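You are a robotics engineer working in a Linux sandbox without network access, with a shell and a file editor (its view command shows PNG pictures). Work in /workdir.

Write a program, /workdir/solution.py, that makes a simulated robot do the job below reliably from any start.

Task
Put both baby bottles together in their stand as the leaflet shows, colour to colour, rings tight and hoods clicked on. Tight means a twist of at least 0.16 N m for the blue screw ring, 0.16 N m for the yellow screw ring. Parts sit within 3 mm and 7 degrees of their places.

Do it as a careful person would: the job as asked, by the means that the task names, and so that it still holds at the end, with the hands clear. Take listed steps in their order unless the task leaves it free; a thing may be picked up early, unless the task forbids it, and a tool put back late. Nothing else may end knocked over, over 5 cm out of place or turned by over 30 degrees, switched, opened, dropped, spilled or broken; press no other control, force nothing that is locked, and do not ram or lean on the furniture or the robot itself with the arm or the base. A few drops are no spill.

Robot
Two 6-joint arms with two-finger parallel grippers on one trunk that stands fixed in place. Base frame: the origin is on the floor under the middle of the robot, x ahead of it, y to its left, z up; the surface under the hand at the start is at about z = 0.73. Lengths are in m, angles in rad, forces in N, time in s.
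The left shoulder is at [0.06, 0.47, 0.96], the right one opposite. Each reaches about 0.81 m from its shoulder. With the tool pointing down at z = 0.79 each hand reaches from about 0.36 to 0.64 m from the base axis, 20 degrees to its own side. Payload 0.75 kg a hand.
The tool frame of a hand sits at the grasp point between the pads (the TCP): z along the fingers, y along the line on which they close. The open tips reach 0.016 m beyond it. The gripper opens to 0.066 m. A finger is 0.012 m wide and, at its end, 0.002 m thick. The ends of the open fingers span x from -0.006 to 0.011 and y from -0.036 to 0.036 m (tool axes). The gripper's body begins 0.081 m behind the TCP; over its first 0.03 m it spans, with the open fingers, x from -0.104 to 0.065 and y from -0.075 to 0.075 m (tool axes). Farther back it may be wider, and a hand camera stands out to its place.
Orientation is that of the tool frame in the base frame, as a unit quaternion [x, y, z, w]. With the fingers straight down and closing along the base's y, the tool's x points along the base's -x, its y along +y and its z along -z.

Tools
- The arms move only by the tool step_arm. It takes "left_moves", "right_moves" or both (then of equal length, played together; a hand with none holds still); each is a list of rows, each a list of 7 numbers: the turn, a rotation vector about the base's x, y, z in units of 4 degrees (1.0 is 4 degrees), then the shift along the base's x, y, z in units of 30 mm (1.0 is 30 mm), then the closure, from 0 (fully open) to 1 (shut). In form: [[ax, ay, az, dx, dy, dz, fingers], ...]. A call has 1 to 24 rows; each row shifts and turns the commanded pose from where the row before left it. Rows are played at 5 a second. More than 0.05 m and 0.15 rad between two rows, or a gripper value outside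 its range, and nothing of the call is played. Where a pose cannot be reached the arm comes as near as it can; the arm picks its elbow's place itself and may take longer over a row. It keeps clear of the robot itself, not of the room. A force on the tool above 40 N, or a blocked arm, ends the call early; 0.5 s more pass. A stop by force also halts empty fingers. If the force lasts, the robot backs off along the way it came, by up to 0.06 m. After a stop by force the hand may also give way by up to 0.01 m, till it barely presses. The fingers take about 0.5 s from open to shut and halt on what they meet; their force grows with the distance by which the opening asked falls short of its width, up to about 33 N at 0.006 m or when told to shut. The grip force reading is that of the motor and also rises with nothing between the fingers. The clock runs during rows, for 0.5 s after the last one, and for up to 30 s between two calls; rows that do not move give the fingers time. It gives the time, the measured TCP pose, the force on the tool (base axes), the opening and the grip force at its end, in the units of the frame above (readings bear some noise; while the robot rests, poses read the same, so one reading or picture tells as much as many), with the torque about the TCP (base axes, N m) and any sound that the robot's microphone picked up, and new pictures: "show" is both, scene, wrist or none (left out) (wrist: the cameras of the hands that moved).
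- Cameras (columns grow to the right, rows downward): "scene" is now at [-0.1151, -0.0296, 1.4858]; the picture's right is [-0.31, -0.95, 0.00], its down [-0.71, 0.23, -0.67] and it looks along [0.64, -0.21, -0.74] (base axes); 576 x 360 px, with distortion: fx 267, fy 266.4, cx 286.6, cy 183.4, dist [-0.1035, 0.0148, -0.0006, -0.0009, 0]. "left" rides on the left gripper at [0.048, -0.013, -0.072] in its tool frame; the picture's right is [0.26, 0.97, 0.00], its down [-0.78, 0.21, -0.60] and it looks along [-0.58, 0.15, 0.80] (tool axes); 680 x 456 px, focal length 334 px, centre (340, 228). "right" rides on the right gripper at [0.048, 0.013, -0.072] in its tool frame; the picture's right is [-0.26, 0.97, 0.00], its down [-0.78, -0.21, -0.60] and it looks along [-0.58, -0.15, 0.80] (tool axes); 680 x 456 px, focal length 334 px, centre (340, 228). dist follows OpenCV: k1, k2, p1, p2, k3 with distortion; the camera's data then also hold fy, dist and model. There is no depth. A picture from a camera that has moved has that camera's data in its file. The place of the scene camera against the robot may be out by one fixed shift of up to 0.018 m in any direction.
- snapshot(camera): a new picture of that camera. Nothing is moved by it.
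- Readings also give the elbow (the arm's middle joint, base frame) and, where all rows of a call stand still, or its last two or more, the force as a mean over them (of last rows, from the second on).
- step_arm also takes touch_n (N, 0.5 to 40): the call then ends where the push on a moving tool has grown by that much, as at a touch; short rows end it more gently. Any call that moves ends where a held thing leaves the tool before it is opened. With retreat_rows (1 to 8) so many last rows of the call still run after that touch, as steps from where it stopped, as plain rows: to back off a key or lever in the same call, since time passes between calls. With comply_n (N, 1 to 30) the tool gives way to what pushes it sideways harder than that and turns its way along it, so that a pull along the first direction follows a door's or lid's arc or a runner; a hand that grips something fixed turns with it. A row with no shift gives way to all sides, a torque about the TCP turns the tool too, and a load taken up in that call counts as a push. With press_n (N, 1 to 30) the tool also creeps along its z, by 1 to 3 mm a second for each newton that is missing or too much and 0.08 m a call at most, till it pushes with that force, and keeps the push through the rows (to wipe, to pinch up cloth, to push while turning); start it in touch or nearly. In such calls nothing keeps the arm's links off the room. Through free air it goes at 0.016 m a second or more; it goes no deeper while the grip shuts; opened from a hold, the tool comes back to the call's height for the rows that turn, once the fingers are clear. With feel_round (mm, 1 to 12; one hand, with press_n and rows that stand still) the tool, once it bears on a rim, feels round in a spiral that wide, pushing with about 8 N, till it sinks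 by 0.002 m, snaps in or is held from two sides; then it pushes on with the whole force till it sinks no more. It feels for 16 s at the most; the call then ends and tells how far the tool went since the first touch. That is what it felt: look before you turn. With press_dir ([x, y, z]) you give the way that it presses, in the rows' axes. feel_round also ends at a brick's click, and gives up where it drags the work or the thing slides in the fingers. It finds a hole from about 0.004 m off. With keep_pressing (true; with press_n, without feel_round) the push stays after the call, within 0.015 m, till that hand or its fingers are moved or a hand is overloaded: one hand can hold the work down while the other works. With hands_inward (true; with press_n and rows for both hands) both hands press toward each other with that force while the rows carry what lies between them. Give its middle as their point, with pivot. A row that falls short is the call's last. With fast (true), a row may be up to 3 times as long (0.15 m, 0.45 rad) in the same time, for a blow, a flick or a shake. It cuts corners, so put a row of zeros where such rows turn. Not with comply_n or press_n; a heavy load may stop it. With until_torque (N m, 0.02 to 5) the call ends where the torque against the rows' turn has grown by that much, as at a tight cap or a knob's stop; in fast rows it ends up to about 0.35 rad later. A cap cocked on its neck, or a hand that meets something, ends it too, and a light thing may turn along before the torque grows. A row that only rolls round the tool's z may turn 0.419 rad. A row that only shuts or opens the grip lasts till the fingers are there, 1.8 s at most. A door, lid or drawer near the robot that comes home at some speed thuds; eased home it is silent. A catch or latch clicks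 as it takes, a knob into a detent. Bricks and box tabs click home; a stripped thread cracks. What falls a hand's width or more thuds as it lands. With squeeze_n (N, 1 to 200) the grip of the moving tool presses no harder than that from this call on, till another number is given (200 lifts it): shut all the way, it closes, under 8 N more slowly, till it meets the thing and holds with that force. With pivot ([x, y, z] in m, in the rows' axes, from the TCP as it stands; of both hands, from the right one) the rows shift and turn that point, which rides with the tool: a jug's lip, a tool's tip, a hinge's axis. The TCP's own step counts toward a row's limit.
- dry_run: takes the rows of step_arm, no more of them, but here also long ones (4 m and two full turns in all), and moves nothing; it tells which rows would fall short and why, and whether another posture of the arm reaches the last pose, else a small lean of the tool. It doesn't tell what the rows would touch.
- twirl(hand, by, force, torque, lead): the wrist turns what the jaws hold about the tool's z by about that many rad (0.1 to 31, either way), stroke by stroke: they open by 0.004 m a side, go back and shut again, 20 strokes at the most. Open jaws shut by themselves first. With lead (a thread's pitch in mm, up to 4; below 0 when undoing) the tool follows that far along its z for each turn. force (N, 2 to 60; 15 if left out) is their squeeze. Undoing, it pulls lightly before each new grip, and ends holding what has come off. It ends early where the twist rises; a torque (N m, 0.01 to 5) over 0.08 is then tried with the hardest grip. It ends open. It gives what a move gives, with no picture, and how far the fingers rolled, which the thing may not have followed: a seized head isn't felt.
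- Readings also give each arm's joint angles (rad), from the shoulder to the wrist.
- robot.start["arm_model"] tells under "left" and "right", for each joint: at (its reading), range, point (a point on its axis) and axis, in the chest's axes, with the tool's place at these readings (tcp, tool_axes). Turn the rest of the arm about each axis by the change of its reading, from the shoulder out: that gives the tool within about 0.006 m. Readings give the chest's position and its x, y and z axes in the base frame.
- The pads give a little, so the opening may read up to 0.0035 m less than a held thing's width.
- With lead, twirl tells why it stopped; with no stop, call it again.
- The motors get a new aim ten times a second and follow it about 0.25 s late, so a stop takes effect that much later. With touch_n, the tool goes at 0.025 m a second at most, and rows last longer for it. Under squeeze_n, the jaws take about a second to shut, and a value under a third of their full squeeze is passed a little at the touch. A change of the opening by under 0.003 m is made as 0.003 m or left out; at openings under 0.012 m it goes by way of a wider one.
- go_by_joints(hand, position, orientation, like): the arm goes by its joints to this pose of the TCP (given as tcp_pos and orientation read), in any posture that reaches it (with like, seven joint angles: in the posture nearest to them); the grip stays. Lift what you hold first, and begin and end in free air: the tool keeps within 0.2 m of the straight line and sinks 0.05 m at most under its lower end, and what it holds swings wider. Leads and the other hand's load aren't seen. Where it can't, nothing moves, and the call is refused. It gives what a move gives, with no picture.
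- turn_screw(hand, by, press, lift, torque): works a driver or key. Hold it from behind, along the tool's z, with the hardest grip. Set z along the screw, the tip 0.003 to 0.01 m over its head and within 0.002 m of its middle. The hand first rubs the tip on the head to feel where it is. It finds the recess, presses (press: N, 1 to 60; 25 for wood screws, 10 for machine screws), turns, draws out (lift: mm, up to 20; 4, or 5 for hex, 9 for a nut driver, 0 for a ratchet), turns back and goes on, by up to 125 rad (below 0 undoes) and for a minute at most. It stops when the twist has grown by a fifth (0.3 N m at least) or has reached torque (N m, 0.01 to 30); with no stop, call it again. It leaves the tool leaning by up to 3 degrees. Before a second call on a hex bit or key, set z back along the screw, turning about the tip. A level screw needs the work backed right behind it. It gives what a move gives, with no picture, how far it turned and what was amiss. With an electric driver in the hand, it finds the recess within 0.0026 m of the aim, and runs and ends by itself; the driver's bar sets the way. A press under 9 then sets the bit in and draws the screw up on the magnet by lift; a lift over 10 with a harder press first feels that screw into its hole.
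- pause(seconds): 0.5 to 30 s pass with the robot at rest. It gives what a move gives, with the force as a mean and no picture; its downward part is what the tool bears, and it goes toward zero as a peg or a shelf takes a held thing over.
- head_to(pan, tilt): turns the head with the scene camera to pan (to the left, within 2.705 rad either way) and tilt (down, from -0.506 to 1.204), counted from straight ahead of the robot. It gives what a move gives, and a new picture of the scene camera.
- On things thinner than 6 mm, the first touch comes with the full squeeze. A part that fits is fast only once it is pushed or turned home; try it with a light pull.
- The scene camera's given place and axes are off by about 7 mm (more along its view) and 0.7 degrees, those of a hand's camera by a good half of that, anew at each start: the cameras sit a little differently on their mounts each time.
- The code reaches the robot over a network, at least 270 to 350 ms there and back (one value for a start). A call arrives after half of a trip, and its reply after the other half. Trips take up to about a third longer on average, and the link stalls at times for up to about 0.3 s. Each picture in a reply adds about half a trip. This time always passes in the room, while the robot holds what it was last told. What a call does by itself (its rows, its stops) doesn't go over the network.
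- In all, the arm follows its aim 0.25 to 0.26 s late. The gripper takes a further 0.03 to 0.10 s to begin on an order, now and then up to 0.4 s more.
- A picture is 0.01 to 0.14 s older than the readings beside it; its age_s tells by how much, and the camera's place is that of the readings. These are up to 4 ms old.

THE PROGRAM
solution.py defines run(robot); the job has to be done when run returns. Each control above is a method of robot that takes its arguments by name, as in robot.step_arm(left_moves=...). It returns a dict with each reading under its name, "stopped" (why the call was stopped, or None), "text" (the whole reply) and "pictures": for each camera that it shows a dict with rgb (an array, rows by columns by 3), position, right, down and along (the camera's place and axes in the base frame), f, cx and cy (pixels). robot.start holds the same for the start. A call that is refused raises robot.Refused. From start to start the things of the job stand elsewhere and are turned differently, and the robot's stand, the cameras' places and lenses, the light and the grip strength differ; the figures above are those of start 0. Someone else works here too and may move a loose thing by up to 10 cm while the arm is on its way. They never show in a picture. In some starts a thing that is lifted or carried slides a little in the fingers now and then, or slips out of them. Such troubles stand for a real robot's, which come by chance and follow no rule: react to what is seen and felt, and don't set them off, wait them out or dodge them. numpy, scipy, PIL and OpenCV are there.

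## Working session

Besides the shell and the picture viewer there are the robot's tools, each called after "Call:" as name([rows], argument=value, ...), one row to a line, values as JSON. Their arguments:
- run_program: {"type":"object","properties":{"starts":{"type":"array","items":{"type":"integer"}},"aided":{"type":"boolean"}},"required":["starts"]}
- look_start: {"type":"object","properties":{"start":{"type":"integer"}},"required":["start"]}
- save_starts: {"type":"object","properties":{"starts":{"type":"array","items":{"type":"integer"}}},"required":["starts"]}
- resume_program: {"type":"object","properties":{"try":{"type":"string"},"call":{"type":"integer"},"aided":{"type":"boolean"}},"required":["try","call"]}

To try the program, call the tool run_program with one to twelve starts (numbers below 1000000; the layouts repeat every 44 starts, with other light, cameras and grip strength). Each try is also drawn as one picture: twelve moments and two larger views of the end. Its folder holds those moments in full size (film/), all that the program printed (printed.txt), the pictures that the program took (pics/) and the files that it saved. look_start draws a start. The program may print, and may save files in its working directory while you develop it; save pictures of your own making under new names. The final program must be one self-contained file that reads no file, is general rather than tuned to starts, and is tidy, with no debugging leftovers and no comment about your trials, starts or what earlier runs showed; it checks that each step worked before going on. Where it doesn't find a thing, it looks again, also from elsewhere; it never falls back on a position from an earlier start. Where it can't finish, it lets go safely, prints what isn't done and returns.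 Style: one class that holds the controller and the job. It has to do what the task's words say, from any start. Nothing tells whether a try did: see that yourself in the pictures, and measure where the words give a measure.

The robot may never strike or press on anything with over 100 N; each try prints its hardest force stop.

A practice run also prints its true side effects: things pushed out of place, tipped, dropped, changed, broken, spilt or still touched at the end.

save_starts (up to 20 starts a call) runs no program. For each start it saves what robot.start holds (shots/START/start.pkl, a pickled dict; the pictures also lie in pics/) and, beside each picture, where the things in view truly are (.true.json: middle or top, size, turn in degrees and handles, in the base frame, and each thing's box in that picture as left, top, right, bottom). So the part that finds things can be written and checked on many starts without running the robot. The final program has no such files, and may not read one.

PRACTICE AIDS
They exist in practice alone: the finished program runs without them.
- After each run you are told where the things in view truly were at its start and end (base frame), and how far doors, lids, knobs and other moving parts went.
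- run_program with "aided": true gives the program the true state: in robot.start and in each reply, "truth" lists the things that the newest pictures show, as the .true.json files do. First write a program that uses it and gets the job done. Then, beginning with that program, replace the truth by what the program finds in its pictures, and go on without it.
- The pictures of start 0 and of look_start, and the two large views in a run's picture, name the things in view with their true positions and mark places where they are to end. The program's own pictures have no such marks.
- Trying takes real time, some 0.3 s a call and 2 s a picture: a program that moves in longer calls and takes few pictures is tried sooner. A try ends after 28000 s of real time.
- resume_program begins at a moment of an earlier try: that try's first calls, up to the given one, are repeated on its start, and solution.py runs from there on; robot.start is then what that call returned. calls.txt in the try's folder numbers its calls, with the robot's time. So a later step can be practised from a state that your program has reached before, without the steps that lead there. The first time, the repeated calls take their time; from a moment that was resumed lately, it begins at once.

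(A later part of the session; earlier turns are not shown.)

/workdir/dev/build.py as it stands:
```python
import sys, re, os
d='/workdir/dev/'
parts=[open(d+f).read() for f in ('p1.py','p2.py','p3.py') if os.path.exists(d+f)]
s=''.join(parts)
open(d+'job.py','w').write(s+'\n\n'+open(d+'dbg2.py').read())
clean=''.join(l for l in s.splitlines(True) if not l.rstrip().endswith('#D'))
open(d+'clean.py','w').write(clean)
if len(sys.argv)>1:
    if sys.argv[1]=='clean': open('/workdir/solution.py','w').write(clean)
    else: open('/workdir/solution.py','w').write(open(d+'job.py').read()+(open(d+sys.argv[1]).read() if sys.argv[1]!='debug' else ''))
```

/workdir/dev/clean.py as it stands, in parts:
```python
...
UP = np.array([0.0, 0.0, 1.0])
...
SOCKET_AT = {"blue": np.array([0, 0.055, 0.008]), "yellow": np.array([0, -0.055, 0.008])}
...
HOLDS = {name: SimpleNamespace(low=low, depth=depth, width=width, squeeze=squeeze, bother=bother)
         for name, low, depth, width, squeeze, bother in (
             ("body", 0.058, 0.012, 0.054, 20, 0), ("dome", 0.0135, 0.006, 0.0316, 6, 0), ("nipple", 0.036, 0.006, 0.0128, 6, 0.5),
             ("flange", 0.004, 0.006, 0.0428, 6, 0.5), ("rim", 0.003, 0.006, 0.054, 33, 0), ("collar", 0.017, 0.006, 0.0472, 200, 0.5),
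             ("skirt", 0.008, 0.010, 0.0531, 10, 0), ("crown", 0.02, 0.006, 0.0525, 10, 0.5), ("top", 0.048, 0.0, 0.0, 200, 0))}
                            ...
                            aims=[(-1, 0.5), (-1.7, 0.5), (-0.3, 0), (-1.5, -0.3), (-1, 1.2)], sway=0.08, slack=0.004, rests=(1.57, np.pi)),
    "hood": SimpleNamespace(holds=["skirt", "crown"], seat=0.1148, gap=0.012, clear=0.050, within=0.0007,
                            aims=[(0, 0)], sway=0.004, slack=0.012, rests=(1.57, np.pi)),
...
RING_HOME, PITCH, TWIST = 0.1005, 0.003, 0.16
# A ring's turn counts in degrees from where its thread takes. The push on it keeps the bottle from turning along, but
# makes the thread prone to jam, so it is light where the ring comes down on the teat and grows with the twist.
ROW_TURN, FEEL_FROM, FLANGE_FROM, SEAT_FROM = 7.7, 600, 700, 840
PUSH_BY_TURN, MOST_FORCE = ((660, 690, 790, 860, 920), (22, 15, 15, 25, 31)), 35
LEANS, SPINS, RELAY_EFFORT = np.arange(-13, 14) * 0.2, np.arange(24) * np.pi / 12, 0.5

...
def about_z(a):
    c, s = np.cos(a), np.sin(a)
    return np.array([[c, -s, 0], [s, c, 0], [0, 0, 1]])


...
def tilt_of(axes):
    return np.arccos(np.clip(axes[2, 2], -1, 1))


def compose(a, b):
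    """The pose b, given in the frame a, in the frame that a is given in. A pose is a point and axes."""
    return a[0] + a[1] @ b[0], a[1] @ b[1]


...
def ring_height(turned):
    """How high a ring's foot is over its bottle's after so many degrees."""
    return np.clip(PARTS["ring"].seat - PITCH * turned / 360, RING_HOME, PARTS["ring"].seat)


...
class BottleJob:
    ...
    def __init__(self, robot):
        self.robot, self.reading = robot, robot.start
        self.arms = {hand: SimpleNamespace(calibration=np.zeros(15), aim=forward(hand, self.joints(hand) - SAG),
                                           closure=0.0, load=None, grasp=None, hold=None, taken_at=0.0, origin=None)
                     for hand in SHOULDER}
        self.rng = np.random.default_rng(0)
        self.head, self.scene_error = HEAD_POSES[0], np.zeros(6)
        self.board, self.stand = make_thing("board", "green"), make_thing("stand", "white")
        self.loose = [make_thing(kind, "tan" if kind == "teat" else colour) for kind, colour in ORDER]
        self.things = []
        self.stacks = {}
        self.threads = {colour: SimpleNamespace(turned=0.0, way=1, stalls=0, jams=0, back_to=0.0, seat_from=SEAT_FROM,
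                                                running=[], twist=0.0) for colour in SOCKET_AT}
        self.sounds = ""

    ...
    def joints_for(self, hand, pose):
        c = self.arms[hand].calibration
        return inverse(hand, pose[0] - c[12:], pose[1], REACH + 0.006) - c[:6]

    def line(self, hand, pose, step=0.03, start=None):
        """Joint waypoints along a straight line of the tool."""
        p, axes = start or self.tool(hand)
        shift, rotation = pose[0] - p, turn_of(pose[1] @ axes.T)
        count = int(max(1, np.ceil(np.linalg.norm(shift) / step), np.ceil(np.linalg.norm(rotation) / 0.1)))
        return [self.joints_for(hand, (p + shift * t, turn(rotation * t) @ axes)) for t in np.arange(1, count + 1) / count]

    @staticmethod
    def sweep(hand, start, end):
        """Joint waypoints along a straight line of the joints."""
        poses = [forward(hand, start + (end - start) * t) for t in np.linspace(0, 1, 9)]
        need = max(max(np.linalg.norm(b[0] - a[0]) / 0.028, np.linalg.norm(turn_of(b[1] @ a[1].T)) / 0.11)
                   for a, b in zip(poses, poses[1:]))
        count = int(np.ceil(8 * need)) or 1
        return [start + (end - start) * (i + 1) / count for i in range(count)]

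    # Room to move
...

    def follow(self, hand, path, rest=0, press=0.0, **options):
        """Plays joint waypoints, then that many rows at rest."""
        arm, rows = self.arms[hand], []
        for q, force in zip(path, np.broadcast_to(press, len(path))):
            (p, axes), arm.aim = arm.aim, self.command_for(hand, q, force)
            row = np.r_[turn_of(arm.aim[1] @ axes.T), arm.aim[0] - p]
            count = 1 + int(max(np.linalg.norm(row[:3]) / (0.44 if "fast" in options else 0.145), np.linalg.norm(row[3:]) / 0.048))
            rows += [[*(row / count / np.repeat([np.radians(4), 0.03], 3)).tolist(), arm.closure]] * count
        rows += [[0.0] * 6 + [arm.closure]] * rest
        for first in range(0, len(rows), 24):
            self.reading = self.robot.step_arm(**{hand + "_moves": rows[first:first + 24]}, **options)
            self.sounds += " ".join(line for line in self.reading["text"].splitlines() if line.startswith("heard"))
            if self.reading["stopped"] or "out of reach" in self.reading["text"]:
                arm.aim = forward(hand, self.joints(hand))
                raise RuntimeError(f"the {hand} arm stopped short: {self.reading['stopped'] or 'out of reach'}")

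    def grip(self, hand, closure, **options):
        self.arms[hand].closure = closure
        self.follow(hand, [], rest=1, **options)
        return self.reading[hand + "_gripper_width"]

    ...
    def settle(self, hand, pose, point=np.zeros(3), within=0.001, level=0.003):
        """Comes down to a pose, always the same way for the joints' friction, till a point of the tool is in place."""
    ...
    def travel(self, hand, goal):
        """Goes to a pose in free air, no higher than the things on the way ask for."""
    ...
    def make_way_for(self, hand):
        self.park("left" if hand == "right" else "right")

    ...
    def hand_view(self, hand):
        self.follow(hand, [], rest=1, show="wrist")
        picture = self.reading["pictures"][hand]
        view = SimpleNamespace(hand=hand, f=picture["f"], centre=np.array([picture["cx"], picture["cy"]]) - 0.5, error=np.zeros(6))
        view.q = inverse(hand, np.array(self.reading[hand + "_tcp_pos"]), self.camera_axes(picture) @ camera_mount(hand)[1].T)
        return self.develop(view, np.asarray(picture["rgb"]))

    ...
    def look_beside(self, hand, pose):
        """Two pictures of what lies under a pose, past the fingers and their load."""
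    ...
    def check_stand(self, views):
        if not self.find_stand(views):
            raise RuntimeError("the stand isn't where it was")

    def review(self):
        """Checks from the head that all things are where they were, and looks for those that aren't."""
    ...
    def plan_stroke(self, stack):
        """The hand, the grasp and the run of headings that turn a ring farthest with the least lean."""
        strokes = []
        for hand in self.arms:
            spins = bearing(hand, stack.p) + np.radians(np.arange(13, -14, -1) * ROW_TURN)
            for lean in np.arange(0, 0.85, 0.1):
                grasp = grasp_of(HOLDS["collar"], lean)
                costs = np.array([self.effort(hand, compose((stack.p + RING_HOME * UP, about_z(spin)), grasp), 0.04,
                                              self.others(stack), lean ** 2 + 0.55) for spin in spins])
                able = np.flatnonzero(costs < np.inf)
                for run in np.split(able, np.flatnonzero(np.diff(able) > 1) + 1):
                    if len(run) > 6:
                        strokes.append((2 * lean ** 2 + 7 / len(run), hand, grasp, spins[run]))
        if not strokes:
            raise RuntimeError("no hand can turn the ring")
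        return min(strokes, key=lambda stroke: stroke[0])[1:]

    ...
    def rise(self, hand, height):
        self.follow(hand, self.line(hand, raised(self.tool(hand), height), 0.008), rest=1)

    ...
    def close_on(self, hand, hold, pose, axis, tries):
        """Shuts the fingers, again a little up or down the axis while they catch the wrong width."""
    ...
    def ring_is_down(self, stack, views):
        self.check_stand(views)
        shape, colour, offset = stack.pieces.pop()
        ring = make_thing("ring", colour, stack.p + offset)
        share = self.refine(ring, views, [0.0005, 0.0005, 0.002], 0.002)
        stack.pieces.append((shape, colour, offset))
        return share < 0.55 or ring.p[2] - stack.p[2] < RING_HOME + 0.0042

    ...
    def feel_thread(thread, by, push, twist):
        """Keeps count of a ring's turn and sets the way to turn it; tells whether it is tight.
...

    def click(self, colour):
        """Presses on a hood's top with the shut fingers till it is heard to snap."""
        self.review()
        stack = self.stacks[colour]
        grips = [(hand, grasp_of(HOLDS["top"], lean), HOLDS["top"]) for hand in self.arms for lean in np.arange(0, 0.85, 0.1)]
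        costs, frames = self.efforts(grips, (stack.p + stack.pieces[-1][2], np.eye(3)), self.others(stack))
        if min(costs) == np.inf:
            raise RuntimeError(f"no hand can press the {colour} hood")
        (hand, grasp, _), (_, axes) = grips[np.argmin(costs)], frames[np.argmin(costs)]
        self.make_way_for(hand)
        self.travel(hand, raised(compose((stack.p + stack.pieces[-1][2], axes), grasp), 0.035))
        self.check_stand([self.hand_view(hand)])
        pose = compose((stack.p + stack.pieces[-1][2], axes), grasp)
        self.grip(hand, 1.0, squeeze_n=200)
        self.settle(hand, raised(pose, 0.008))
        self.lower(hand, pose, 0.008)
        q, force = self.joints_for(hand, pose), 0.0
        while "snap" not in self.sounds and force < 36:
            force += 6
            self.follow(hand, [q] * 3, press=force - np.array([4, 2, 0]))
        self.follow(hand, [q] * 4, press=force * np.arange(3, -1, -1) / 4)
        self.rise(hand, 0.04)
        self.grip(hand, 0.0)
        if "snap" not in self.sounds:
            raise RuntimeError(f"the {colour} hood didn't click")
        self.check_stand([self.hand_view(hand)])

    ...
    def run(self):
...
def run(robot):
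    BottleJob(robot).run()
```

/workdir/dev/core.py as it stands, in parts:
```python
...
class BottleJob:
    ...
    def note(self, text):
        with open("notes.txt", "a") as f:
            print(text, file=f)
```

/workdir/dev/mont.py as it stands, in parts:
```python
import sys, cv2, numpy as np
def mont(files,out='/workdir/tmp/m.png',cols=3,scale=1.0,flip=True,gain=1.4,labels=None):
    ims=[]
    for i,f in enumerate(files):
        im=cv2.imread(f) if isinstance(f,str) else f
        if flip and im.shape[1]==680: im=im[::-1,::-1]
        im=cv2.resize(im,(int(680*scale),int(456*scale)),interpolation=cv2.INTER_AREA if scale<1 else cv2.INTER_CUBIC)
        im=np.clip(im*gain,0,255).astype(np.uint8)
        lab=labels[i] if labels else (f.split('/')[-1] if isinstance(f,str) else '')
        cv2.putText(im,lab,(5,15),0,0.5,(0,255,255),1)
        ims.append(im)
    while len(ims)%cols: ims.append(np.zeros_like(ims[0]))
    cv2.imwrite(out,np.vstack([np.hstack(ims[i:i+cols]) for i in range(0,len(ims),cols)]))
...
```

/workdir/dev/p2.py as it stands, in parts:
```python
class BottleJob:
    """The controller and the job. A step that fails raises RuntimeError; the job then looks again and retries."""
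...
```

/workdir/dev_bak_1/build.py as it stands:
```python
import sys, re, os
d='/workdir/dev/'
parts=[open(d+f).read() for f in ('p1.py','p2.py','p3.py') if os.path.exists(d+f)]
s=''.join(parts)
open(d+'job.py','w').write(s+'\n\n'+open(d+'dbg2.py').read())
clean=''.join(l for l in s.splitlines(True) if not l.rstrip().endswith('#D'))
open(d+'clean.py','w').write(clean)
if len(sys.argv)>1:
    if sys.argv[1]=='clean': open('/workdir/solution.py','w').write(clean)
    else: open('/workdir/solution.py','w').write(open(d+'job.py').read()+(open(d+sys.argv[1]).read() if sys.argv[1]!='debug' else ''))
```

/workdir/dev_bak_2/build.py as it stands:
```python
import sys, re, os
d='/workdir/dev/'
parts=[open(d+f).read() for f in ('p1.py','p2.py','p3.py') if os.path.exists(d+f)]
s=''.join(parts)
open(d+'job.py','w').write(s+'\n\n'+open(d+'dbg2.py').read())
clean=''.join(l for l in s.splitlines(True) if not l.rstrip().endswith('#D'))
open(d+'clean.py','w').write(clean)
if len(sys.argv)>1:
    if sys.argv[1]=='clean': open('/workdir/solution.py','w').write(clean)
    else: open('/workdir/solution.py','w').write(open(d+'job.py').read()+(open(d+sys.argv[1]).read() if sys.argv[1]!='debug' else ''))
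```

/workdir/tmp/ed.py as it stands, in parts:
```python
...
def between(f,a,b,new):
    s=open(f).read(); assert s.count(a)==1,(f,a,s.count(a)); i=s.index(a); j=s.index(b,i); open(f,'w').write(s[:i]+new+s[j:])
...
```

```bash
cd /workdir; for r in 059_start17 059_start9 060_start17 060_start4 060_start8 058_start9 045_start9 045_start21 045_start38; do python3 - $r <<'E'
import sys,re
t=open(f'runs/{sys.argv[1]}/notes.txt').read()
for blk in t.split('== ')[1:]:
    if not blk.startswith('put the hood'): continue
    L=blk.splitlines(); print('##',sys.argv[1],L[0][:50])
    for i,l in enumerate(L):
        if l.startswith('   plan'): print(l[:70])
        if 'lined up 0.012' in l and 'lower' in L[i+1]:
            print(l[:140]); j=i+1
            while 'lower' in L[j]: print('  ',L[j][:110]); j+=1
        if 'lined up 0 ' in l or '!!' in l or 'on seat' in l: print(l[:140])
E
done
```

```text
## 059_start9 put the hood for the blue socket in place  call 62
   plan blue hood->blue left lean 0.40 low 0.008 cost 0.33+0.20 from [
   plan blue hood->blue left lean 0.40 low 0.008 cost 0.00+0.19 from [
      lined up 0.012 [0.4 0.3 2.1] tilt 0.004 TRUE d [0. 0.] z 0.877 tilt 1 mine z 0.8769
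         lower 2 miss [-0.8  0.7 -0. ] F [0.8, -0.4, 2.2] w 0.0534
         lowered miss [-1.1  1.9 -0.9] F [1.9, -1.7, 4.9] w 0.0534
      lined up 0 [ 1.4 -2.1  0.7] tilt 0.007 TRUE d [ 0. -1.] z 0.864 tilt 1 mine z 0.8635
   on seat 0.96 [0.2 0.2 1. ] tilt 0.010 TRUE d [0. 0.] z 0.864 tilt 0 mine z 0.8640
## 059_start9 put the hood for the yellow socket in place  call 
   plan yellow hood->yellow right lean 0.20 low 0.008 cost 0.15+0.20 f
   plan yellow hood->yellow right lean 0.20 low 0.008 cost 0.00+0.21 f
      lined up 0.012 [-0.2  0.7  1.3] tilt 0.010 TRUE d [-1.  1.] z 0.875 tilt 0 mine z 0.8758
         lower 2 miss [1.  0.2 0.3] F [-1.6, -1.6, 2.6] w 0.0525
         lowered miss [ 0.2 -0.4 -1.3] F [3.1, 3.3, 5.9] w 0.0525
      lined up 0 [0.2 0.4 1.1] tilt 0.013 TRUE d [0. 1.] z 0.864 tilt 0 mine z 0.8637
   on seat 0.90 [-1.4 -0.7  1.6] tilt 0.041 TRUE d [-1.  0.] z 0.864 tilt 0 mine z 0.8640
## 060_start17 put the hood for the blue socket in place  call 52
   plan blue hood->blue right lean 0.60 low 0.008 cost 0.42+0.38 from 
   plan blue hood->blue right lean 0.60 low 0.008 cost 0.00+0.39 from 
      lined up 0.012 [-0.2  0.5 -0.3] tilt 0.009 TRUE d [-1.  0.] z 0.874 tilt 1 mine z 0.8746
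         lower 2 miss [-1.1 -1.7 -4.8] F [1.5, 1.5, 4.0] w 0.0529
  !! the blue hood didn't go into its seat t=1344.5 calls=551
   plan blue hood->blue right lean 0.60 low 0.008 cost 0.41+0.38 from 
   plan blue hood->blue right lean 0.60 low 0.008 cost 0.00+0.38 from 
      lined up 0.012 [-0.4 -0.5  0.5] tilt 0.006 TRUE d [-1. -1.] z 0.874 tilt 1 mine z 0.8752
         lower 2 miss [-1.  -0.3  0. ] F [0.9, 2.4, 2.7] w 0.0532
         lowered miss [-1.7 -1.2 -1.6] F [3.1, 3.5, 4.9] w 0.0529
      lined up 0 [0.8 0.1 1.5] tilt 0.006 TRUE d [0. 1.] z 0.864 tilt 0 mine z 0.8642
   on seat 0.94 [ 0.3 -0.6  1.6] tilt 0.050 TRUE d [0. 0.] z 0.864 tilt 0 mine z 0.8643
## 060_start17 put the hood for the yellow socket in place  call 
   plan yellow hood->yellow right lean 0.20 low 0.008 cost 0.05+0.08 f
   plan yellow hood->yellow right lean 0.20 low 0.008 cost 0.00+0.08 f
      lined up 0.012 [-0.6 -0.4  0.3] tilt 0.008 TRUE d [-1.  0.] z 0.874 tilt 1 mine z 0.8751
         lower 2 miss [ 0.   0.1 -0.5] F [1.2, 1.8, 2.5] w 0.0526
         lowered miss [-0.7 -0.6 -1.7] F [2.9, 2.5, 6.8] w 0.0526
      lined up 0 [1.  0.7 1.5] tilt 0.013 TRUE d [0. 0.] z 0.863 tilt 1 mine z 0.8643
   on seat 0.96 [-1.2 -0.4  1.9] tilt 0.020 TRUE d [0. 0.] z 0.864 tilt 0 mine z 0.8646
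## 060_start4 put the hood for the blue socket in place  call 50
   plan blue hood->blue left lean 0.20 low 0.008 cost 0.12+0.11 from [
   plan blue hood->blue left lean 0.20 low 0.008 cost 0.00+0.11 from [
      lined up 0.012 [-0.2  0.8 -1. ] tilt 0.007 TRUE d [0. 1.] z 0.873 tilt 0 mine z 0.8735
         lower 2 miss [ 0.  -0.4 -0.6] F [0.7, -0.3, 1.5] w 0.0528
         lowered miss [-1.2  0.8 -1.4] F [3.2, -2.2, 7.2] w 0.0528
      lined up 0 [ 1.  -1.   1.5] tilt 0.005 TRUE d [ 1. -1.] z 0.863 tilt 0 mine z 0.8640
   on seat 1.00 [-0.1  0.   1.6] tilt 0.016 TRUE d [0. 0.] z 0.864 tilt 0 mine z 0.8645
## 060_start4 put the hood for the yellow socket in place  call 
   plan yellow hood->yellow right lean 0.20 low 0.008 cost 0.05+0.09 f
   plan yellow hood->yellow right lean 0.20 low 0.008 cost 0.00+0.09 f
      lined up 0.012 [0.  0.4 0.3] tilt 0.007 TRUE d [2. 1.] z 0.874 tilt 0 mine z 0.8754
         lower 2 miss [-0.7 -1.6 -5. ] F [1.6, 1.0, 6.6] w 0.0516
  !! the yellow hood didn't go into its seat t=1412.5 calls=585
   plan yellow hood->yellow right lean 0.20 low 0.008 cost 0.05+0.09 f
   plan yellow hood->yellow right lean 0.20 low 0.008 cost 0.00+0.09 f
      lined up 0.012 [-0.7 -0.1 -2.6] tilt 0.002 TRUE d [1. 0.] z 0.869 tilt 4 mine z 0.8726
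         lower 2 miss [-0.7 -1.3 -4.8] F [1.1, 1.5, 5.3] w 0.0516
  !! the yellow hood didn't go into its seat t=1508.3 calls=624
   plan yellow hood->yellow right lean 0.20 low 0.008 cost 0.05+0.09 f
   plan yellow hood->yellow right lean 0.20 low 0.008 cost 0.00+0.08 f
  !! the yellow hood isn't seen clearly in the fingers t=1571.5 calls=651
   plan yellow hood->yellow right lean 0.20 low 0.008 cost 0.11+0.09 f
   plan yellow hood->yellow right lean 0.20 low 0.008 cost 0.00+0.09 f
      lined up 0.012 [-0.2 -0.6 -1.4] tilt 0.003 TRUE d [1. 0.] z 0.872 tilt 1 mine z 0.8734
         lower 2 miss [-0.6  0.2 -0.5] F [0.2, 1.7, 3.2] w 0.0521
         lowered miss [-1.1 -0.4 -1.9] F [1.7, 2.9, 8.4] w 0.0521
      lined up 0 [0.5 0.3 2.1] tilt 0.009 TRUE d [1. 1.] z 0.863 tilt 1 mine z 0.8649
   on seat 0.94 [-1.3 -0.6  1.6] tilt 0.022 TRUE d [0. 0.] z 0.864 tilt 0 mine z 0.8640
## 060_start8 put the hood for the blue socket in place  call 53
   plan blue hood->blue left lean 0.20 low 0.008 cost 0.06+0.17 from [
   plan blue hood->blue left lean 0.20 low 0.008 cost 0.00+0.17 from [
      lined up 0.012 [ 0.1  0.5 -0.2] tilt 0.003 TRUE d [0. 1.] z 0.873 tilt 1 mine z 0.8738
         lower 2 miss [-0.4 -0.2 -1.3] F [1.2, -1.2, 1.9] w 0.0528
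         lowered miss [-1.1  1.  -2.9] F [2.4, -0.9, 7.8] w 0.0528
      lined up 0 [ 1.3 -1.3  3. ] tilt 0.011 TRUE d [ 1. -1.] z 0.864 tilt 1 mine z 0.8650
   on seat 0.97 [-0.3  0.3  1.3] tilt 0.025 TRUE d [ 0. -1.] z 0.864 tilt 0 mine z 0.8641
## 060_start8 put the hood for the yellow socket in place  call 
   plan yellow hood->yellow right lean 0.20 low 0.008 cost 0.05+0.05 f
   plan yellow hood->yellow right lean 0.20 low 0.008 cost 0.00+0.05 f
      lined up 0.012 [-0.3  0.  -0. ] tilt 0.006 TRUE d [1. 1.] z 0.873 tilt 1 mine z 0.8749
         lower 2 miss [-0.  -0.2 -0.8] F [0.0, 0.9, 1.6] w 0.0521
         lowered miss [-0.5 -0.8 -1.7] F [3.1, 4.8, 8.7] w 0.0521
      lined up 0 [0.6 0.8 1.7] tilt 0.003 TRUE d [1. 1.] z 0.863 tilt 1 mine z 0.8647
   on seat 0.93 [-1.2 -0.8  1.8] tilt 0.043 TRUE d [0. 0.] z 0.864 tilt 0 mine z 0.8647
## 045_start9 put the hood for the blue socket in place  call 59
   plan blue hood->blue left lean 0.40 low 0.008 cost 0.33+0.21 from [
  !! the blue hood isn't where it was t=1516.5 calls=599
   plan blue hood->blue left lean 0.40 low 0.008 cost 0.35+0.21 from [
   plan blue hood->blue left lean 0.40 low 0.008 cost 0.00+0.21 from [
      lined up 0.012 [-0.2 -0.2  0.2] tilt 0.006 TRUE d [0. 0.] z 0.875 tilt 0 mine z 0.8746
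         lower 2 miss [-0.4  0.9 -0.5] F [1.3, -0.7, 1.6] w 0.0525
         lowered miss [-1.4  2.2 -1.9] F [2.6, -3.2, 7.4] w 0.0525
      lined up 0 [ 1.6 -2.5  2. ] tilt 0.013 TRUE d [ 0. -1.] z 0.864 tilt 1 mine z 0.8644
   on seat 0.97 [-1.4  0.6  2. ] tilt 0.011 TRUE d [0. 0.] z 0.864 tilt 0 mine z 0.8648
## 045_start9 put the hood for the yellow socket in place  call 
   plan yellow hood->yellow right lean 0.40 low 0.008 cost 0.27+0.17 f
   plan yellow hood->yellow right lean 0.40 low 0.008 cost 0.00+0.17 f
      lined up 0.012 [-0.5  0.2  0.3] tilt 0.006 TRUE d [0. 0.] z 0.875 tilt 0 mine z 0.8753
         lower 2 miss [-0.7 -0.8 -0.9] F [0.7, 1.9, 1.8] w 0.0534
         lowered miss [-1.4 -0.9 -0.9] F [3.9, 2.6, 4.5] w 0.0534
      lined up 0 [1.5 1.1 0.7] tilt 0.008 TRUE d [1. 0.] z 0.864 tilt 0 mine z 0.8637
   on seat 0.99 [-0.4 -0.3  1.5] tilt 0.044 TRUE d [0. 0.] z 0.864 tilt 0 mine z 0.8642
## 045_start21 put the hood for the blue socket in place  call 47
   plan blue hood->blue left lean 0.40 low 0.008 cost 0.45+0.17 from [
   plan blue hood->blue left lean 0.40 low 0.008 cost 0.00+0.18 from [
      lined up 0.012 [ 0.9 -0.3 -0.7] tilt 0.007 TRUE d [ 1. -1.] z 0.871 tilt 0 mine z 0.8728
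         lower 2 miss [-1.2  2.8 -6.4] F [1.3, -1.3, 6.4] w 0.0525
  !! the blue hood didn't go into its seat t=1322.0 calls=507
   plan blue hood->blue left lean 0.40 low 0.008 cost 0.18+0.17 from [
  !! the blue hood isn't where it was t=1364.2 calls=521
   plan blue hood->blue left lean 0.40 low 0.008 cost 0.25+0.17 from [
   plan blue hood->blue left lean 0.40 low 0.008 cost 0.00+0.17 from [
      lined up 0.012 [-0.4  0.1 -2.3] tilt 0.010 TRUE d [-1.  1.] z 0.871 tilt 0 mine z 0.8722
         lower 2 miss [ 0.2  0.4 -2.2] F [1.9, -0.5, 2.8] w 0.0533
         lowered miss [-0.6  1.3 -2.4] F [2.1, -0.7, 4.6] w 0.0533
      lined up 0 [-0.1 -1.1  1.5] tilt 0.004 TRUE d [ 0. -1.] z 0.864 tilt 0 mine z 0.8640
   on seat 1.00 [-0.2 -0.1  2.9] tilt 0.021 TRUE d [0. 0.] z 0.864 tilt 0 mine z 0.8649
## 045_start21 put the hood for the yellow socket in place  call 
   plan yellow hood->yellow right lean 0.20 low 0.008 cost 0.20+0.07 f
   plan yellow hood->yellow right lean 0.20 low 0.008 cost 0.00+0.08 f
      lined up 0.012 [ 0.5 -0.1 -0.3] tilt 0.003 TRUE d [1. 1.] z 0.872 tilt 3 mine z 0.8746
         lower 2 miss [-0.5  0.  -1. ] F [1.2, 1.4, 2.8] w 0.0522
         lowered miss [-0.4  0.  -1.8] F [-4.3, -4.0, 4.2] w 0.0522
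      lined up 0 [ 0.2 -0.1  1.8] tilt 0.006 TRUE d [1. 0.] z 0.863 tilt 0 mine z 0.8648
   on seat 1.00 [-0.5 -0.6  1.8] tilt 0.005 TRUE d [ 0. -1.] z 0.864 tilt 0 mine z 0.8644
## 045_start38 put the hood for the blue socket in place  call 58
   plan blue hood->blue right lean 0.60 low 0.008 cost 0.54+0.36 from 
   plan blue hood->blue right lean 0.60 low 0.008 cost 0.00+0.36 from 
      lined up 0.012 [0.9 0.2 0.7] tilt 0.006 TRUE d [0. 0.] z 0.875 tilt 1 mine z 0.8763
         lower 2 miss [-0.5  0.4  0.1] F [0.5, 1.3, 3.1] w 0.0529
         lowered miss [-1.2 -0.1 -1.3] F [-2.7, -0.7, 4.3] w 0.0529
      lined up 0 [1.6 0.6 1. ] tilt 0.009 TRUE d [1. 0.] z 0.864 tilt 0 mine z 0.8646
   on seat 0.91 [0.1 0.5 1.2] tilt 0.024 TRUE d [0. 0.] z 0.864 tilt 0 mine z 0.8648
## 045_start38 put the hood for the yellow socket in place  call 
   plan yellow hood->yellow right lean 0.20 low 0.008 cost 0.15+0.06 f
   plan yellow hood->yellow right lean 0.20 low 0.008 cost 0.00+0.06 f
      lined up 0.012 [-0.8 -0.4 -0.4] tilt 0.001 TRUE d [0. 0.] z 0.873 tilt 1 mine z 0.8738
         lower 2 miss [ 0.  -0.2 -1. ] F [1.0, 1.3, 2.7] w 0.0525
         lowered miss [-1.3 -1.  -2.5] F [0.6, 1.0, 6.2] w 0.0525
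      lined up 0 [1.2 1.1 2.3] tilt 0.011 TRUE d [0. 0.] z 0.864 tilt 1 mine z 0.8646
   on seat 0.89 [-1.2 -0.9  2.1] tilt 0.035 TRUE d [ 0. -1.] z 0.865 tilt 0 mine z 0.8645
```

```bash
cd /workdir; cp -r dev dev_bak_7; python3 - <<'E'
import sys
sys.path.insert(0,'/workdir/tmp'); from ed import *
sub(p1,'seat=0.1148, gap=0.012,','seat=0.1148, gap=0.0135,')
between(p1,"# A ring's turn counts in degrees","LEANS, SPINS",
'''# A ring's turn counts in degrees from where its thread takes. It meets the teat's flange after FLANGE_FROM and still
# turns lightly at CHECK_AT, just short of being tight. The push on it keeps the bottle from turning along.
ROW_TURN, FLANGE_FROM, CHECK_AT = 7.7, 690, 822
RUNNING_PUSH, FIRM_PUSH, MOST_FORCE = 23, 30, 34
''')
sub(p2,'''SimpleNamespace(turned=0.0, way=1, stalls=0, jams=0, back_to=0.0, seat_from=SEAT_FROM,
                                                running=[], twist=0.0) for colour in SOCKET_AT}''',
'''SimpleNamespace(turned=0.0, way=1, stalls=0, jams=0, back_to=0.0, running=[], twist=0.0)
                        for colour in SOCKET_AT}''')
sub(p2,'''    def follow(self, hand, path, rest=0, press=0.0, **options):
        """Plays joint waypoints, then that many rows at rest."""
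        arm, rows = self.arms[hand], []''','''    def follow(self, hand, path, rest=0, press=0.0, **options):
        """Plays joint waypoints, then that many rows at rest."""
        arm, rows, most_turn = self.arms[hand], [], 0.44 if options.get("fast") else 0.145''')
sub(p2,'(0.44 if "fast" in options else 0.145)','most_turn')
sub(p3,'"""The hand, the grasp and the run of headings that turn a ring farthest with the least lean."""',
       '"""The hand, the grasp, the first heading and the span in degrees that turn a ring farthest with the least lean."""')
sub(p3,'hand, grasp, spins[run]))','hand, grasp, spins[run[0]], ROW_TURN * (len(run) - 1)))')
between(p3,"    @staticmethod\n    def feel_thread","    def click(",
'''    def feel_thread(self, hand, thread, by):
        """Judges the last move of a ring and sets the way to turn it; tells whether it will go no tighter.

        A ring stalls where the twist nears what the bottle's foot can hold under the push. If it does so before the check,
        it has jammed: it is backed off and run down afresh, as long as it lets itself be."""
        push, twist = self.reading[hand + "_ft_force"][2], thread.way * self.reading[hand + "_ft_torque"][2]
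        checked = thread.turned - by > CHECK_AT - 12
        if thread.way > 0 and thread.turned < FLANGE_FROM + 1 and not thread.stalls:
            thread.running.append(twist)
        thread.twist = twist - np.median(thread.running)
        stalled = thread.twist > (np.clip(0.0075 * push - 0.05, 0.05, TWIST) if thread.way > 0 else TWIST / 2)
        thread.turned -= thread.way * stalled * (min(by, 30) if thread.way > 0 else by)
        thread.stalls = stalled * (thread.stalls + 1)
        if thread.way < 0 and thread.stalls > 12:
            thread.way, thread.stalls, thread.jams = 1, 0, MOST_JAMS
        elif thread.way < 0 and thread.turned < thread.back_to + 12:
            thread.way = 1
        elif thread.way > 0 and thread.twist > 1.1 * TWIST:
            thread.jams += not checked
            if checked or thread.jams > MOST_JAMS:
                return True
            print(f"The ring jams before {thread.turned + min(by, 30):.0f} degrees and is backed off.")
            thread.way, thread.stalls, thread.back_to = -1, 0, thread.turned - 150
        return False

    def stroke(self, hand, thread, pose, span):
        """Turns the gripped ring over the span at most; gives the angle at which it ended and whether the ring is tight.

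        On the teat's flange it turns briskly and with few stops, for there a creeping ring is prone to jam."""
        way, press, tight = thread.way, 18.0, False
        at, end = (0, span)[::way]
        thread.turned -= 2 * way  # Lost in the pads.
        path = [self.joints_for(hand, pose(at, thread.turned, -0.0015))]
        self.follow(hand, path * 3, press=press * np.arange(1, 4) / 3)
        while abs(end - at) > 1 and thread.way == way and not tight:
            stops = [stop for stop in (FLANGE_FROM, CHECK_AT, thread.turned + 70) if stop > thread.turned + 12]
            goal = stops[0] if way > 0 else thread.back_to
            if thread.turned < FLANGE_FROM - 12 and way > 0 and not thread.stalls:
                end, wanted, pace = min(end, at + goal - thread.turned), RUNNING_PUSH, 1
            else:
                wanted, pace = FIRM_PUSH + thread.stalls, 2
            by = min(abs(goal - thread.turned), abs(end - at), 25 if thread.stalls else span)
            force = self.reading[hand + "_ft_force"]
            press = max(3, press + min(0.8 * (wanted - force[2]), MOST_FORCE - np.linalg.norm(force)))
            path = [self.joints_for(hand, pose(at + angle, thread.turned + angle, -0.0015))
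                    for angle in way * np.linspace(0, by, 1 + int(np.ceil(by / (pace * ROW_TURN) - 0.01)))]
            at, thread.turned = at + way * by, thread.turned + way * by
            self.follow(hand, path, press=press, fast=pace > 1)
            tight = self.feel_thread(hand, thread, by)
            self.note(f"      turn {way * by:.0f} F {force} -> {self.reading[hand + '_ft_force']} T {self.reading[hand + '_ft_torque']} want {wanted:.0f} press {press:.0f} count {thread.turned:.0f} rise {thread.twist:.2f} stalls {thread.stalls}")  #D
        self.follow(hand, path[-1:] * 3, press=press * np.array([2, 1, 0]) / 3)
        return at, tight

    def tighten(self, colour):
        """Screws a ring down stroke by stroke, always about the same axis, so that the stand doesn't wander."""
        self.review()
        stack, thread = self.stacks[colour], self.threads[colour]
        hand, grasp, heading, span = self.plan_stroke(stack)
        self.note(f"   stroke {hand} lean {np.pi - tilt_of(grasp[1]):.2f} heading {heading:.2f} span {span:.0f}")  #D

        def pose(angle, turned, above=0.0):
            return compose((foot + (ring_height(turned) + above) * UP, about_z(heading - np.radians(angle))), grasp)

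        foot = stack.p
        self.make_way_for(hand)
        self.check_stand(self.look_beside(hand, pose(span / 2, CHECK_AT, 0.06)))
        foot, at, tight = stack.p, 30, False
        self.travel(hand, pose(at, thread.turned, 0.05))
        self.settle(hand, pose(at, thread.turned, 0.024), within=0.004)
        while not tight and thread.turned < CHECK_AT + 500:
            first = 0 if thread.way > 0 else span
            angles = np.linspace(at, first, 1 + round(abs(first - at) / ROW_TURN))
            self.follow(hand, [self.joints_for(hand, pose(angle, thread.turned, 0.024)) for angle in angles])
            self.check_stand([self.hand_view(hand)])
            self.note(f"   count {thread.turned:.0f} off {np.round((stack.p - foot) * 1000, 1)} {self.true_ring(colour)}")  #D
            if np.linalg.norm((stack.p - foot)[:2]) > 0.004:
                foot = stack.p
            self.settle(hand, pose(first, thread.turned), within=0.0012, level=0.0016)
            self.close_on(hand, HOLDS["collar"], pose(first, thread.turned), UP, 3)
            at, tight = self.stroke(hand, thread, pose, span)
            stack.pieces[-1] = (*stack.pieces[-1][:2], ring_height(thread.turned) * UP)
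            self.grip(hand, 0.0)
            self.rise(hand, 0.055 if tight else 0.02)
        if not (tight and self.ring_is_down(stack, [self.hand_view(hand)])):
            raise RuntimeError(f"the {colour} ring isn't tight")
        state = "tight" if thread.jams <= MOST_JAMS else "stuck, perhaps short of its seat,"
        print(f"The {colour} ring is {state} after some {thread.turned:.0f} degrees; it holds {thread.twist:.2f} N m over its running twist.")

''')
sub(p1,"RUNNING_PUSH, FIRM_PUSH, MOST_FORCE = 23, 30, 34","RUNNING_PUSH, FIRM_PUSH, MOST_FORCE, MOST_JAMS = 23, 30, 34, 3")
E
python3 dev/build.py debug; grep -n "SEAT_FROM\|FEEL_FROM\|PUSH_BY_TURN\|seat_from" dev/clean.py; cat tmp/mc.py | head -60
```

```text
import sys,io,contextlib; sys.path.insert(0,'/workdir/dev')
import numpy as np, clean as c
from types import SimpleNamespace as NS
def trial(seed,sig,n,pcatch):
    r=np.random.default_rng(seed)
    J=c.BottleJob.__new__(c.BottleJob)
    S=NS(a=0.,catch=None,two=False,spin=0.,grip=False,bias=0,strokes=0,seat=r.uniform(859,870),mu=r.uniform(.009,.0115),armed=True)
    bias=r.normal(0,sig*.7,40); bias=np.convolve(bias,np.ones(3)/3**.5,'same'); fb=np.cumsum(r.normal(.25,1.2,40)).clip(-2,12)+r.uniform(0,4)
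    J.threads={'blue':NS(turned=0.0, way=1, stalls=0, jams=0, back_to=0.0, seat_from=c.SEAT_FROM,running=[], twist=0.0)}
    J.stacks={'blue':NS(p=np.zeros(3),pieces=[(0,0,0)])}
    for f in 'review make_way_for check_stand look_beside travel hand_view rise'.split(): setattr(J,f,lambda *a,**k:None)
    J.ring_is_down=lambda *a:True
    J.plan_stroke=lambda s:('left',(np.zeros(3),np.eye(3)),np.radians(-np.arange(n)*c.ROW_TURN+100))
    J.joints_for=lambda h,p:100-np.degrees(np.arctan2(p[1][1,0],p[1][0,0]))
    def settle(h,p,**k): S.spin=J.joints_for(h,p)
    J.settle=settle
    def close(*a): S.grip=True; S.strokes+=1; S.lost=r.uniform(1,4)
    J.close_on=close; J.grip=lambda *a:setattr(S,'grip',False)
    def follow(h,path,press=0):
        if not S.grip: return
        T=0;F=0
        for q,p in zip(path,np.broadcast_to(press,len(path))):
            d=q-S.spin; S.spin=q; i=int(round(q/c.ROW_TURN)); F=p+fb[i]; hold=S.mu*(F+r.normal(0,1.5))
            if abs(d)<1e-6: continue
            w=np.sign(d); d-=w*S.lost; S.lost=0
            if S.a<600: S.catch=None; S.armed=True
            if S.armed and S.a>650:
                S.armed=False
                if r.random()<pcatch: S.catch=r.choice([713,720,745,760,790,815,837],p=[.25,.15,.15,.15,.1,.1,.1]); S.two=r.random()<.4
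            need=.05+np.interp(S.a+d,[660,700,780,840,860],[0,-.025,-.025,.06,.13])
            lim=min(S.seat,S.catch or 999)
            if w<0 and S.two and S.catch and S.a>=S.catch: need=.33
            if need>hold: T=hold
            elif S.a+d>lim: S.a=lim; T=hold
            else: S.a+=d*(1-.05*(need/hold)**2); T=need
            T=w*(T+.07+bias[i])+r.normal(0,sig*.7)
        J.reading={'left_ft_force':[3,3,F+r.normal()],'left_ft_torque':[0,0,T]}
    J.follow=follow
    try:
        with contextlib.redirect_stdout(io.StringIO()): J.tighten('blue')
    except RuntimeError: return 0,S.strokes,9,0
    t=J.threads['blue']
    return S.a>=852,S.strokes,t.jams,t.turned-S.a

for c.SEAT_FROM in (828,835,842):
  for c.PUSH_BY_TURN in (((660, 690, 790, 860), (22, 15, 15, 23)),((660, 690, 790, 860), (22, 16, 16, 26))):
   for sig in (.025,.04):
    o=''
    for pc in (0,.3):
        R=np.array([trial(s,sig,15,pc) for s in range(200)],float)
        o+=' | ok %.3f strokes %.1f jams %.2f err %.0f+-%.0f'%(*R.mean(0),R[:,3].std())
    print(c.SEAT_FROM,c.PUSH_BY_TURN[1],sig,o)
```

```bash
cd /workdir; sed -i 's/MOST_JAMS = 23, 30, 34, 3/MOST_JAMS = 23, 31, 34, 3/' dev/p1.py; python3 dev/build.py debug; cat > tmp/mc2.py <<'E'
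import sys,io,contextlib; sys.path.insert(0,'/workdir/dev')
import numpy as np, clean as c
from types import SimpleNamespace as NS
def trial(seed,sig,span,pcatch,verbose=False):
    r=np.random.default_rng(seed)
    J=c.BottleJob.__new__(c.BottleJob)
    S=NS(a=0.,catch=None,two=False,spin=0.,grip=False,bias=0,strokes=0,seat=r.uniform(845,866),mu=r.uniform(.009,.0115),armed=True,calls=0)
    bias=r.normal(0,sig*.7,40); bias=np.convolve(bias,np.ones(3)/3**.5,'same'); fb=r.uniform(4,8)-np.linspace(0,8,40).clip(0,4)+r.normal(0,1,40)
    J.threads={'blue':NS(turned=0.0, way=1, stalls=0, jams=0, back_to=0.0, running=[], twist=0.0)}
    J.stacks={'blue':NS(p=np.zeros(3),pieces=[(0,0,0)])}
    for f in 'review make_way_for check_stand look_beside travel hand_view rise'.split(): setattr(J,f,lambda *a,**k:None)
    J.ring_is_down=lambda *a:True
    J.plan_stroke=lambda s:('left',(np.zeros(3),np.eye(3)),np.radians(100),span)
    J.joints_for=lambda h,p:100-np.degrees(np.arctan2(p[1][1,0],p[1][0,0]))
    def settle(h,p,**k): S.spin=J.joints_for(h,p)
    J.settle=settle
    def close(*a): S.grip=True; S.strokes+=1; S.lost=r.uniform(0,3)
    J.close_on=close; J.grip=lambda *a:setattr(S,'grip',False)
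    def follow(h,path,press=0,fast=False):
        if not S.grip: return
        T=0;F=0; S.calls+=1
        for q,p in zip(path,np.broadcast_to(press,len(path))):
            d=q-S.spin; S.spin=q; i=int(round(q/c.ROW_TURN)); F=p+fb[i]; hold=S.mu*(F+r.normal(0,1.5))
            if abs(d)<1e-6: continue
            w=np.sign(d); d-=w*S.lost; S.lost=0
            if S.a<690: S.catch=None; S.armed=True
            if S.armed and S.a+d>690:
                S.armed=False
                if r.random()<pcatch: S.catch=r.choice([704,713,732,745,760,790,815,837]); S.two=r.random()<.2
            need=.05+np.interp(S.a+d,[660,700,780,840,860],[0,-.015,.01,.08,.13])
            lim=min(S.seat,S.catch or 999)
            if w<0 and S.two and S.catch and S.a>=S.catch: need=.4
            if need>hold: T=hold
            elif S.a+d>lim: S.a=lim; T=hold
            else: S.a+=d*(1-.05*(need/hold)**2); T=need
            T=w*(T+.07+bias[i])+r.normal(0,sig*.7)
        J.reading={'left_ft_force':np.array([6,7,F+r.normal()]),'left_ft_torque':[0,0,T]}
        if verbose: print(f"   true {S.a:.0f} count {J.threads['blue'].turned:.0f} F {F:.0f} T {T:.2f} rows {len(path)} fast {fast}")
    J.follow=follow
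    try:
        with contextlib.redirect_stdout(sys.stdout if verbose else io.StringIO()): J.tighten('blue')
    except RuntimeError: return 0,S.strokes,9,0
    t=J.threads['blue']
    return S.a>=828,S.strokes,t.jams,S.calls
trial(1,.03,123.2,0,True); trial(3,.03,200.2,1,True)
for span in (53.9,92.4,123.2,200.2):
   for sig in (.025,.04):
    o=''
    for pc in (0,.3):
        R=np.array([trial(s,sig,span,pc) for s in range(200)],float)
        o+=' | ok %.3f strokes %.1f jams %.2f calls %.0f'%(*R.mean(0),)
    print(span,sig,o)
E
python3 tmp/mc2.py
```

```text
   true 0 count -2 F 22 T 0.00 rows 3 fast False
   true 120 count 121 F 20 T 0.14 rows 17 fast False
   true 120 count 121 F 1 T 0.00 rows 3 fast False
   true 120 count 119 F 22 T 0.00 rows 3 fast False
   true 243 count 242 F 20 T 0.11 rows 17 fast False
   true 243 count 242 F 1 T 0.00 rows 3 fast False
   true 243 count 240 F 22 T 0.00 rows 3 fast False
   true 364 count 364 F 20 T 0.08 rows 17 fast False
   true 364 count 364 F 1 T 0.00 rows 3 fast False
   true 364 count 362 F 22 T 0.00 rows 3 fast False
   true 487 count 485 F 21 T 0.11 rows 17 fast False
   true 487 count 485 F 1 T 0.00 rows 3 fast False
   true 487 count 483 F 22 T 0.00 rows 3 fast False
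   true 608 count 606 F 20 T 0.11 rows 17 fast False
   true 608 count 606 F 1 T 0.00 rows 3 fast False
   true 608 count 604 F 22 T 0.00 rows 3 fast False
   true 693 count 690 F 23 T 0.08 rows 13 fast False
   true 693 count 690 F 4 T 0.00 rows 3 fast False
   true 693 count 688 F 22 T 0.00 rows 3 fast False
   true 815 count 811 F 28 T 0.15 rows 9 fast True
   true 815 count 811 F 1 T 0.00 rows 3 fast False
   true 815 count 809 F 22 T 0.00 rows 3 fast False
   true 827 count 822 F 29 T 0.19 rows 2 fast True
   true 856 count 892 F 29 T 0.39 rows 6 fast True
   true 856 count 862 F 4 T 0.00 rows 3 fast False
The blue ring is tight after some 862 degrees; it holds 0.29 N m over its running twist.
   true 0 count -2 F 24 T 0.00 rows 3 fast False
   true 199 count 198 F 20 T 0.11 rows 27 fast False
   true 199 count 198 F 3 T 0.00 rows 3 fast False
   true 199 count 196 F 24 T 0.00 rows 3 fast False
   true 398 count 396 F 20 T 0.12 rows 27 fast False
   true 398 count 396 F 3 T 0.00 rows 3 fast False
   true 398 count 394 F 24 T 0.00 rows 3 fast False
   true 595 count 595 F 20 T 0.15 rows 27 fast False
   true 595 count 595 F 3 T 0.00 rows 3 fast False
   true 595 count 593 F 24 T 0.00 rows 3 fast False
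   true 690 count 690 F 21 T 0.10 rows 14 fast False
   true 690 count 690 F 5 T 0.00 rows 3 fast False
   true 690 count 688 F 24 T 0.00 rows 3 fast False
   true 745 count 822 F 27 T 0.35 rows 10 fast True
The ring jams before 822 degrees and is backed off.
   true 745 count 792 F 2 T 0.00 rows 3 fast False
   true 745 count 794 F 21 T 0.00 rows 3 fast False
   true 596 count 642 F 33 T -0.11 rows 11 fast True
   true 596 count 642 F 7 T 0.00 rows 3 fast False
   true 596 count 640 F 24 T 0.00 rows 3 fast False
   true 645 count 690 F 25 T 0.16 rows 8 fast False
   true 645 count 690 F 7 T 0.00 rows 3 fast False
   true 645 count 688 F 24 T 0.00 rows 3 fast False
   true 745 count 822 F 26 T 0.33 rows 10 fast True
The ring jams before 822 degrees and is backed off.
   true 745 count 792 F 2 T 0.00 rows 3 fast False
   true 745 count 794 F 21 T 0.00 rows 3 fast False
   true 595 count 642 F 33 T -0.12 rows 11 fast True
   true 595 count 642 F 7 T 0.00 rows 3 fast False
   true 595 count 640 F 24 T 0.00 rows 3 fast False
   true 645 count 690 F 25 T 0.11 rows 8 fast False
   true 645 count 690 F 7 T 0.00 rows 3 fast False
   true 645 count 688 F 24 T 0.00 rows 3 fast False
   true 745 count 822 F 27 T 0.34 rows 10 fast True
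The ring jams before 822 degrees and is backed off.
   true 745 count 792 F 2 T 0.00 rows 3 fast False
   true 745 count 794 F 21 T 0.00 rows 3 fast False
   true 594 count 642 F 34 T -0.14 rows 11 fast True
   true 594 count 642 F 7 T 0.00 rows 3 fast False
   true 594 count 640 F 24 T 0.00 rows 3 fast False
   true 642 count 690 F 23 T 0.13 rows 8 fast False
   true 642 count 690 F 7 T 0.00 rows 3 fast False
   true 642 count 688 F 24 T 0.00 rows 3 fast False
   true 775 count 822 F 26 T 0.12 rows 10 fast True
   true 790 count 888 F 30 T 0.39 rows 6 fast True
   true 790 count 858 F 3 T 0.00 rows 3 fast False
The blue ring is tight after some 858 degrees; it holds 0.27 N m over its running twist.
53.9 0.025  | ok 1.000 strokes 17.8 jams 0.00 calls 54 | ok 0.930 strokes 20.7 jams 0.66 calls 64
53.9 0.04  | ok 1.000 strokes 18.1 jams 0.05 calls 55 | ok 0.930 strokes 21.1 jams 0.70 calls 65
92.4 0.025  | ok 1.000 strokes 10.0 jams 0.00 calls 31 | ok 0.975 strokes 11.6 jams 0.37 calls 36
92.4 0.04  | ok 1.000 strokes 10.4 jams 0.07 calls 32 | ok 0.955 strokes 11.7 jams 0.36 calls 36
123.2 0.025  | ok 1.000 strokes 8.0 jams 0.00 calls 25 | ok 0.900 strokes 9.6 jams 0.53 calls 31
123.2 0.04  | ok 0.995 strokes 8.1 jams 0.03 calls 26 | ok 0.910 strokes 9.7 jams 0.52 calls 31
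200.2 0.025  | ok 1.000 strokes 5.0 jams 0.00 calls 16 | ok 0.955 strokes 6.1 jams 0.38 calls 20
200.2 0.04  | ok 1.000 strokes 5.4 jams 0.13 calls 17 | ok 0.920 strokes 6.2 jams 0.36 calls 20
```

Call:
run_program(starts=[10,11], aided=true)

```text
start 10: the program ran to its end; ended at 1668 s after 659 calls; force stops 0; side effects: none; picture: runs/064_start10/film.png
truly, at the start (base frame, m): blue baby bottle middle [0.606, 0.135, 0.796], turned 150.0 degrees; bottle teat middle [0.353, -0.127, 0.764], turned 3.0 degrees; yellow baby bottle middle [0.389, -0.259, 0.796], turned -162.0 degrees; bottle teat middle [0.362, 0.057, 0.764], turned 134.0 degrees; blue screw ring middle [0.521, -0.326, 0.74], turned -128.0 degrees; blue bottle hood middle [0.473, 0.177, 0.764], turned -172.0 degrees; yellow screw ring middle [0.36, 0.199, 0.75], turned 83.0 degrees; yellow bottle hood middle [0.491, -0.169, 0.764], turned -11.0 degrees; green draining board middle [0.47, -0.015, 0.735], turned -90.0 degrees; bottle stand middle [0.5, -0.015, 0.759], turned -90.0 degrees
truly, at the end (base frame, m): blue baby bottle middle [0.499, 0.038, 0.804], turned 88.0 degrees; bottle teat middle [0.498, -0.072, 0.878], turned 89.0 degrees; yellow baby bottle middle [0.499, -0.072, 0.804], turned 165.0 degrees; blue screw ring middle [0.499, 0.038, 0.859], turned 78.0 degrees; blue bottle hood middle [0.499, 0.038, 0.887], turned -180.0 degrees; yellow screw ring middle [0.499, -0.072, 0.859], turned -137.0 degrees; yellow bottle hood middle [0.499, -0.072, 0.887], turned 4.0 degrees
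The blue ring is tight after some 862 degrees; it holds 0.26 N m over its running twist.
The yellow ring is tight after some 862 degrees; it holds 0.22 N m over its running twist.
Both bottles are together in the stand.

start 11: the program ran to its end; ended at 1450 s after 583 calls; force stops 0; side effects: none; picture: runs/064_start11/film.png
truly, at the start (base frame, m): blue baby bottle middle [0.502, 0.077, 0.796], turned -176.0 degrees; bottle teat middle [0.326, -0.012, 0.764], turned -165.0 degrees; yellow baby bottle middle [0.546, -0.272, 0.796], turned -65.0 degrees; bottle teat middle [0.548, -0.06, 0.764], turned 61.0 degrees; blue screw ring middle [0.428, -0.395, 0.74], turned 93.0 degrees; blue bottle hood middle [0.32, 0.167, 0.764], turned 86.0 degrees; yellow screw ring middle [0.404, 0.135, 0.75], turned 166.0 degrees; yellow bottle hood middle [0.377, -0.23, 0.764], turned -17.0 degrees; green draining board middle [0.42, -0.065, 0.735], turned -90.0 degrees; bottle stand middle [0.45, -0.065, 0.759], turned -90.0 degrees
truly, at the end (base frame, m): blue baby bottle middle [0.45, -0.015, 0.804], turned 135.0 degrees; yellow baby bottle middle [0.452, -0.124, 0.804], turned -150.0 degrees; blue screw ring middle [0.45, -0.015, 0.859], turned 8.0 degrees; blue bottle hood middle [0.45, -0.015, 0.887], turned 26.0 degrees; yellow screw ring middle [0.452, -0.124, 0.859], turned -126.0 degrees; yellow bottle hood middle [0.452, -0.124, 0.887], turned 24.0 degrees
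The blue ring is tight after some 862 degrees; it holds 0.26 N m over its running twist.
The yellow ring is tight after some 926 degrees; it holds 0.25 N m over its running twist.
Both bottles are together in the stand.
```

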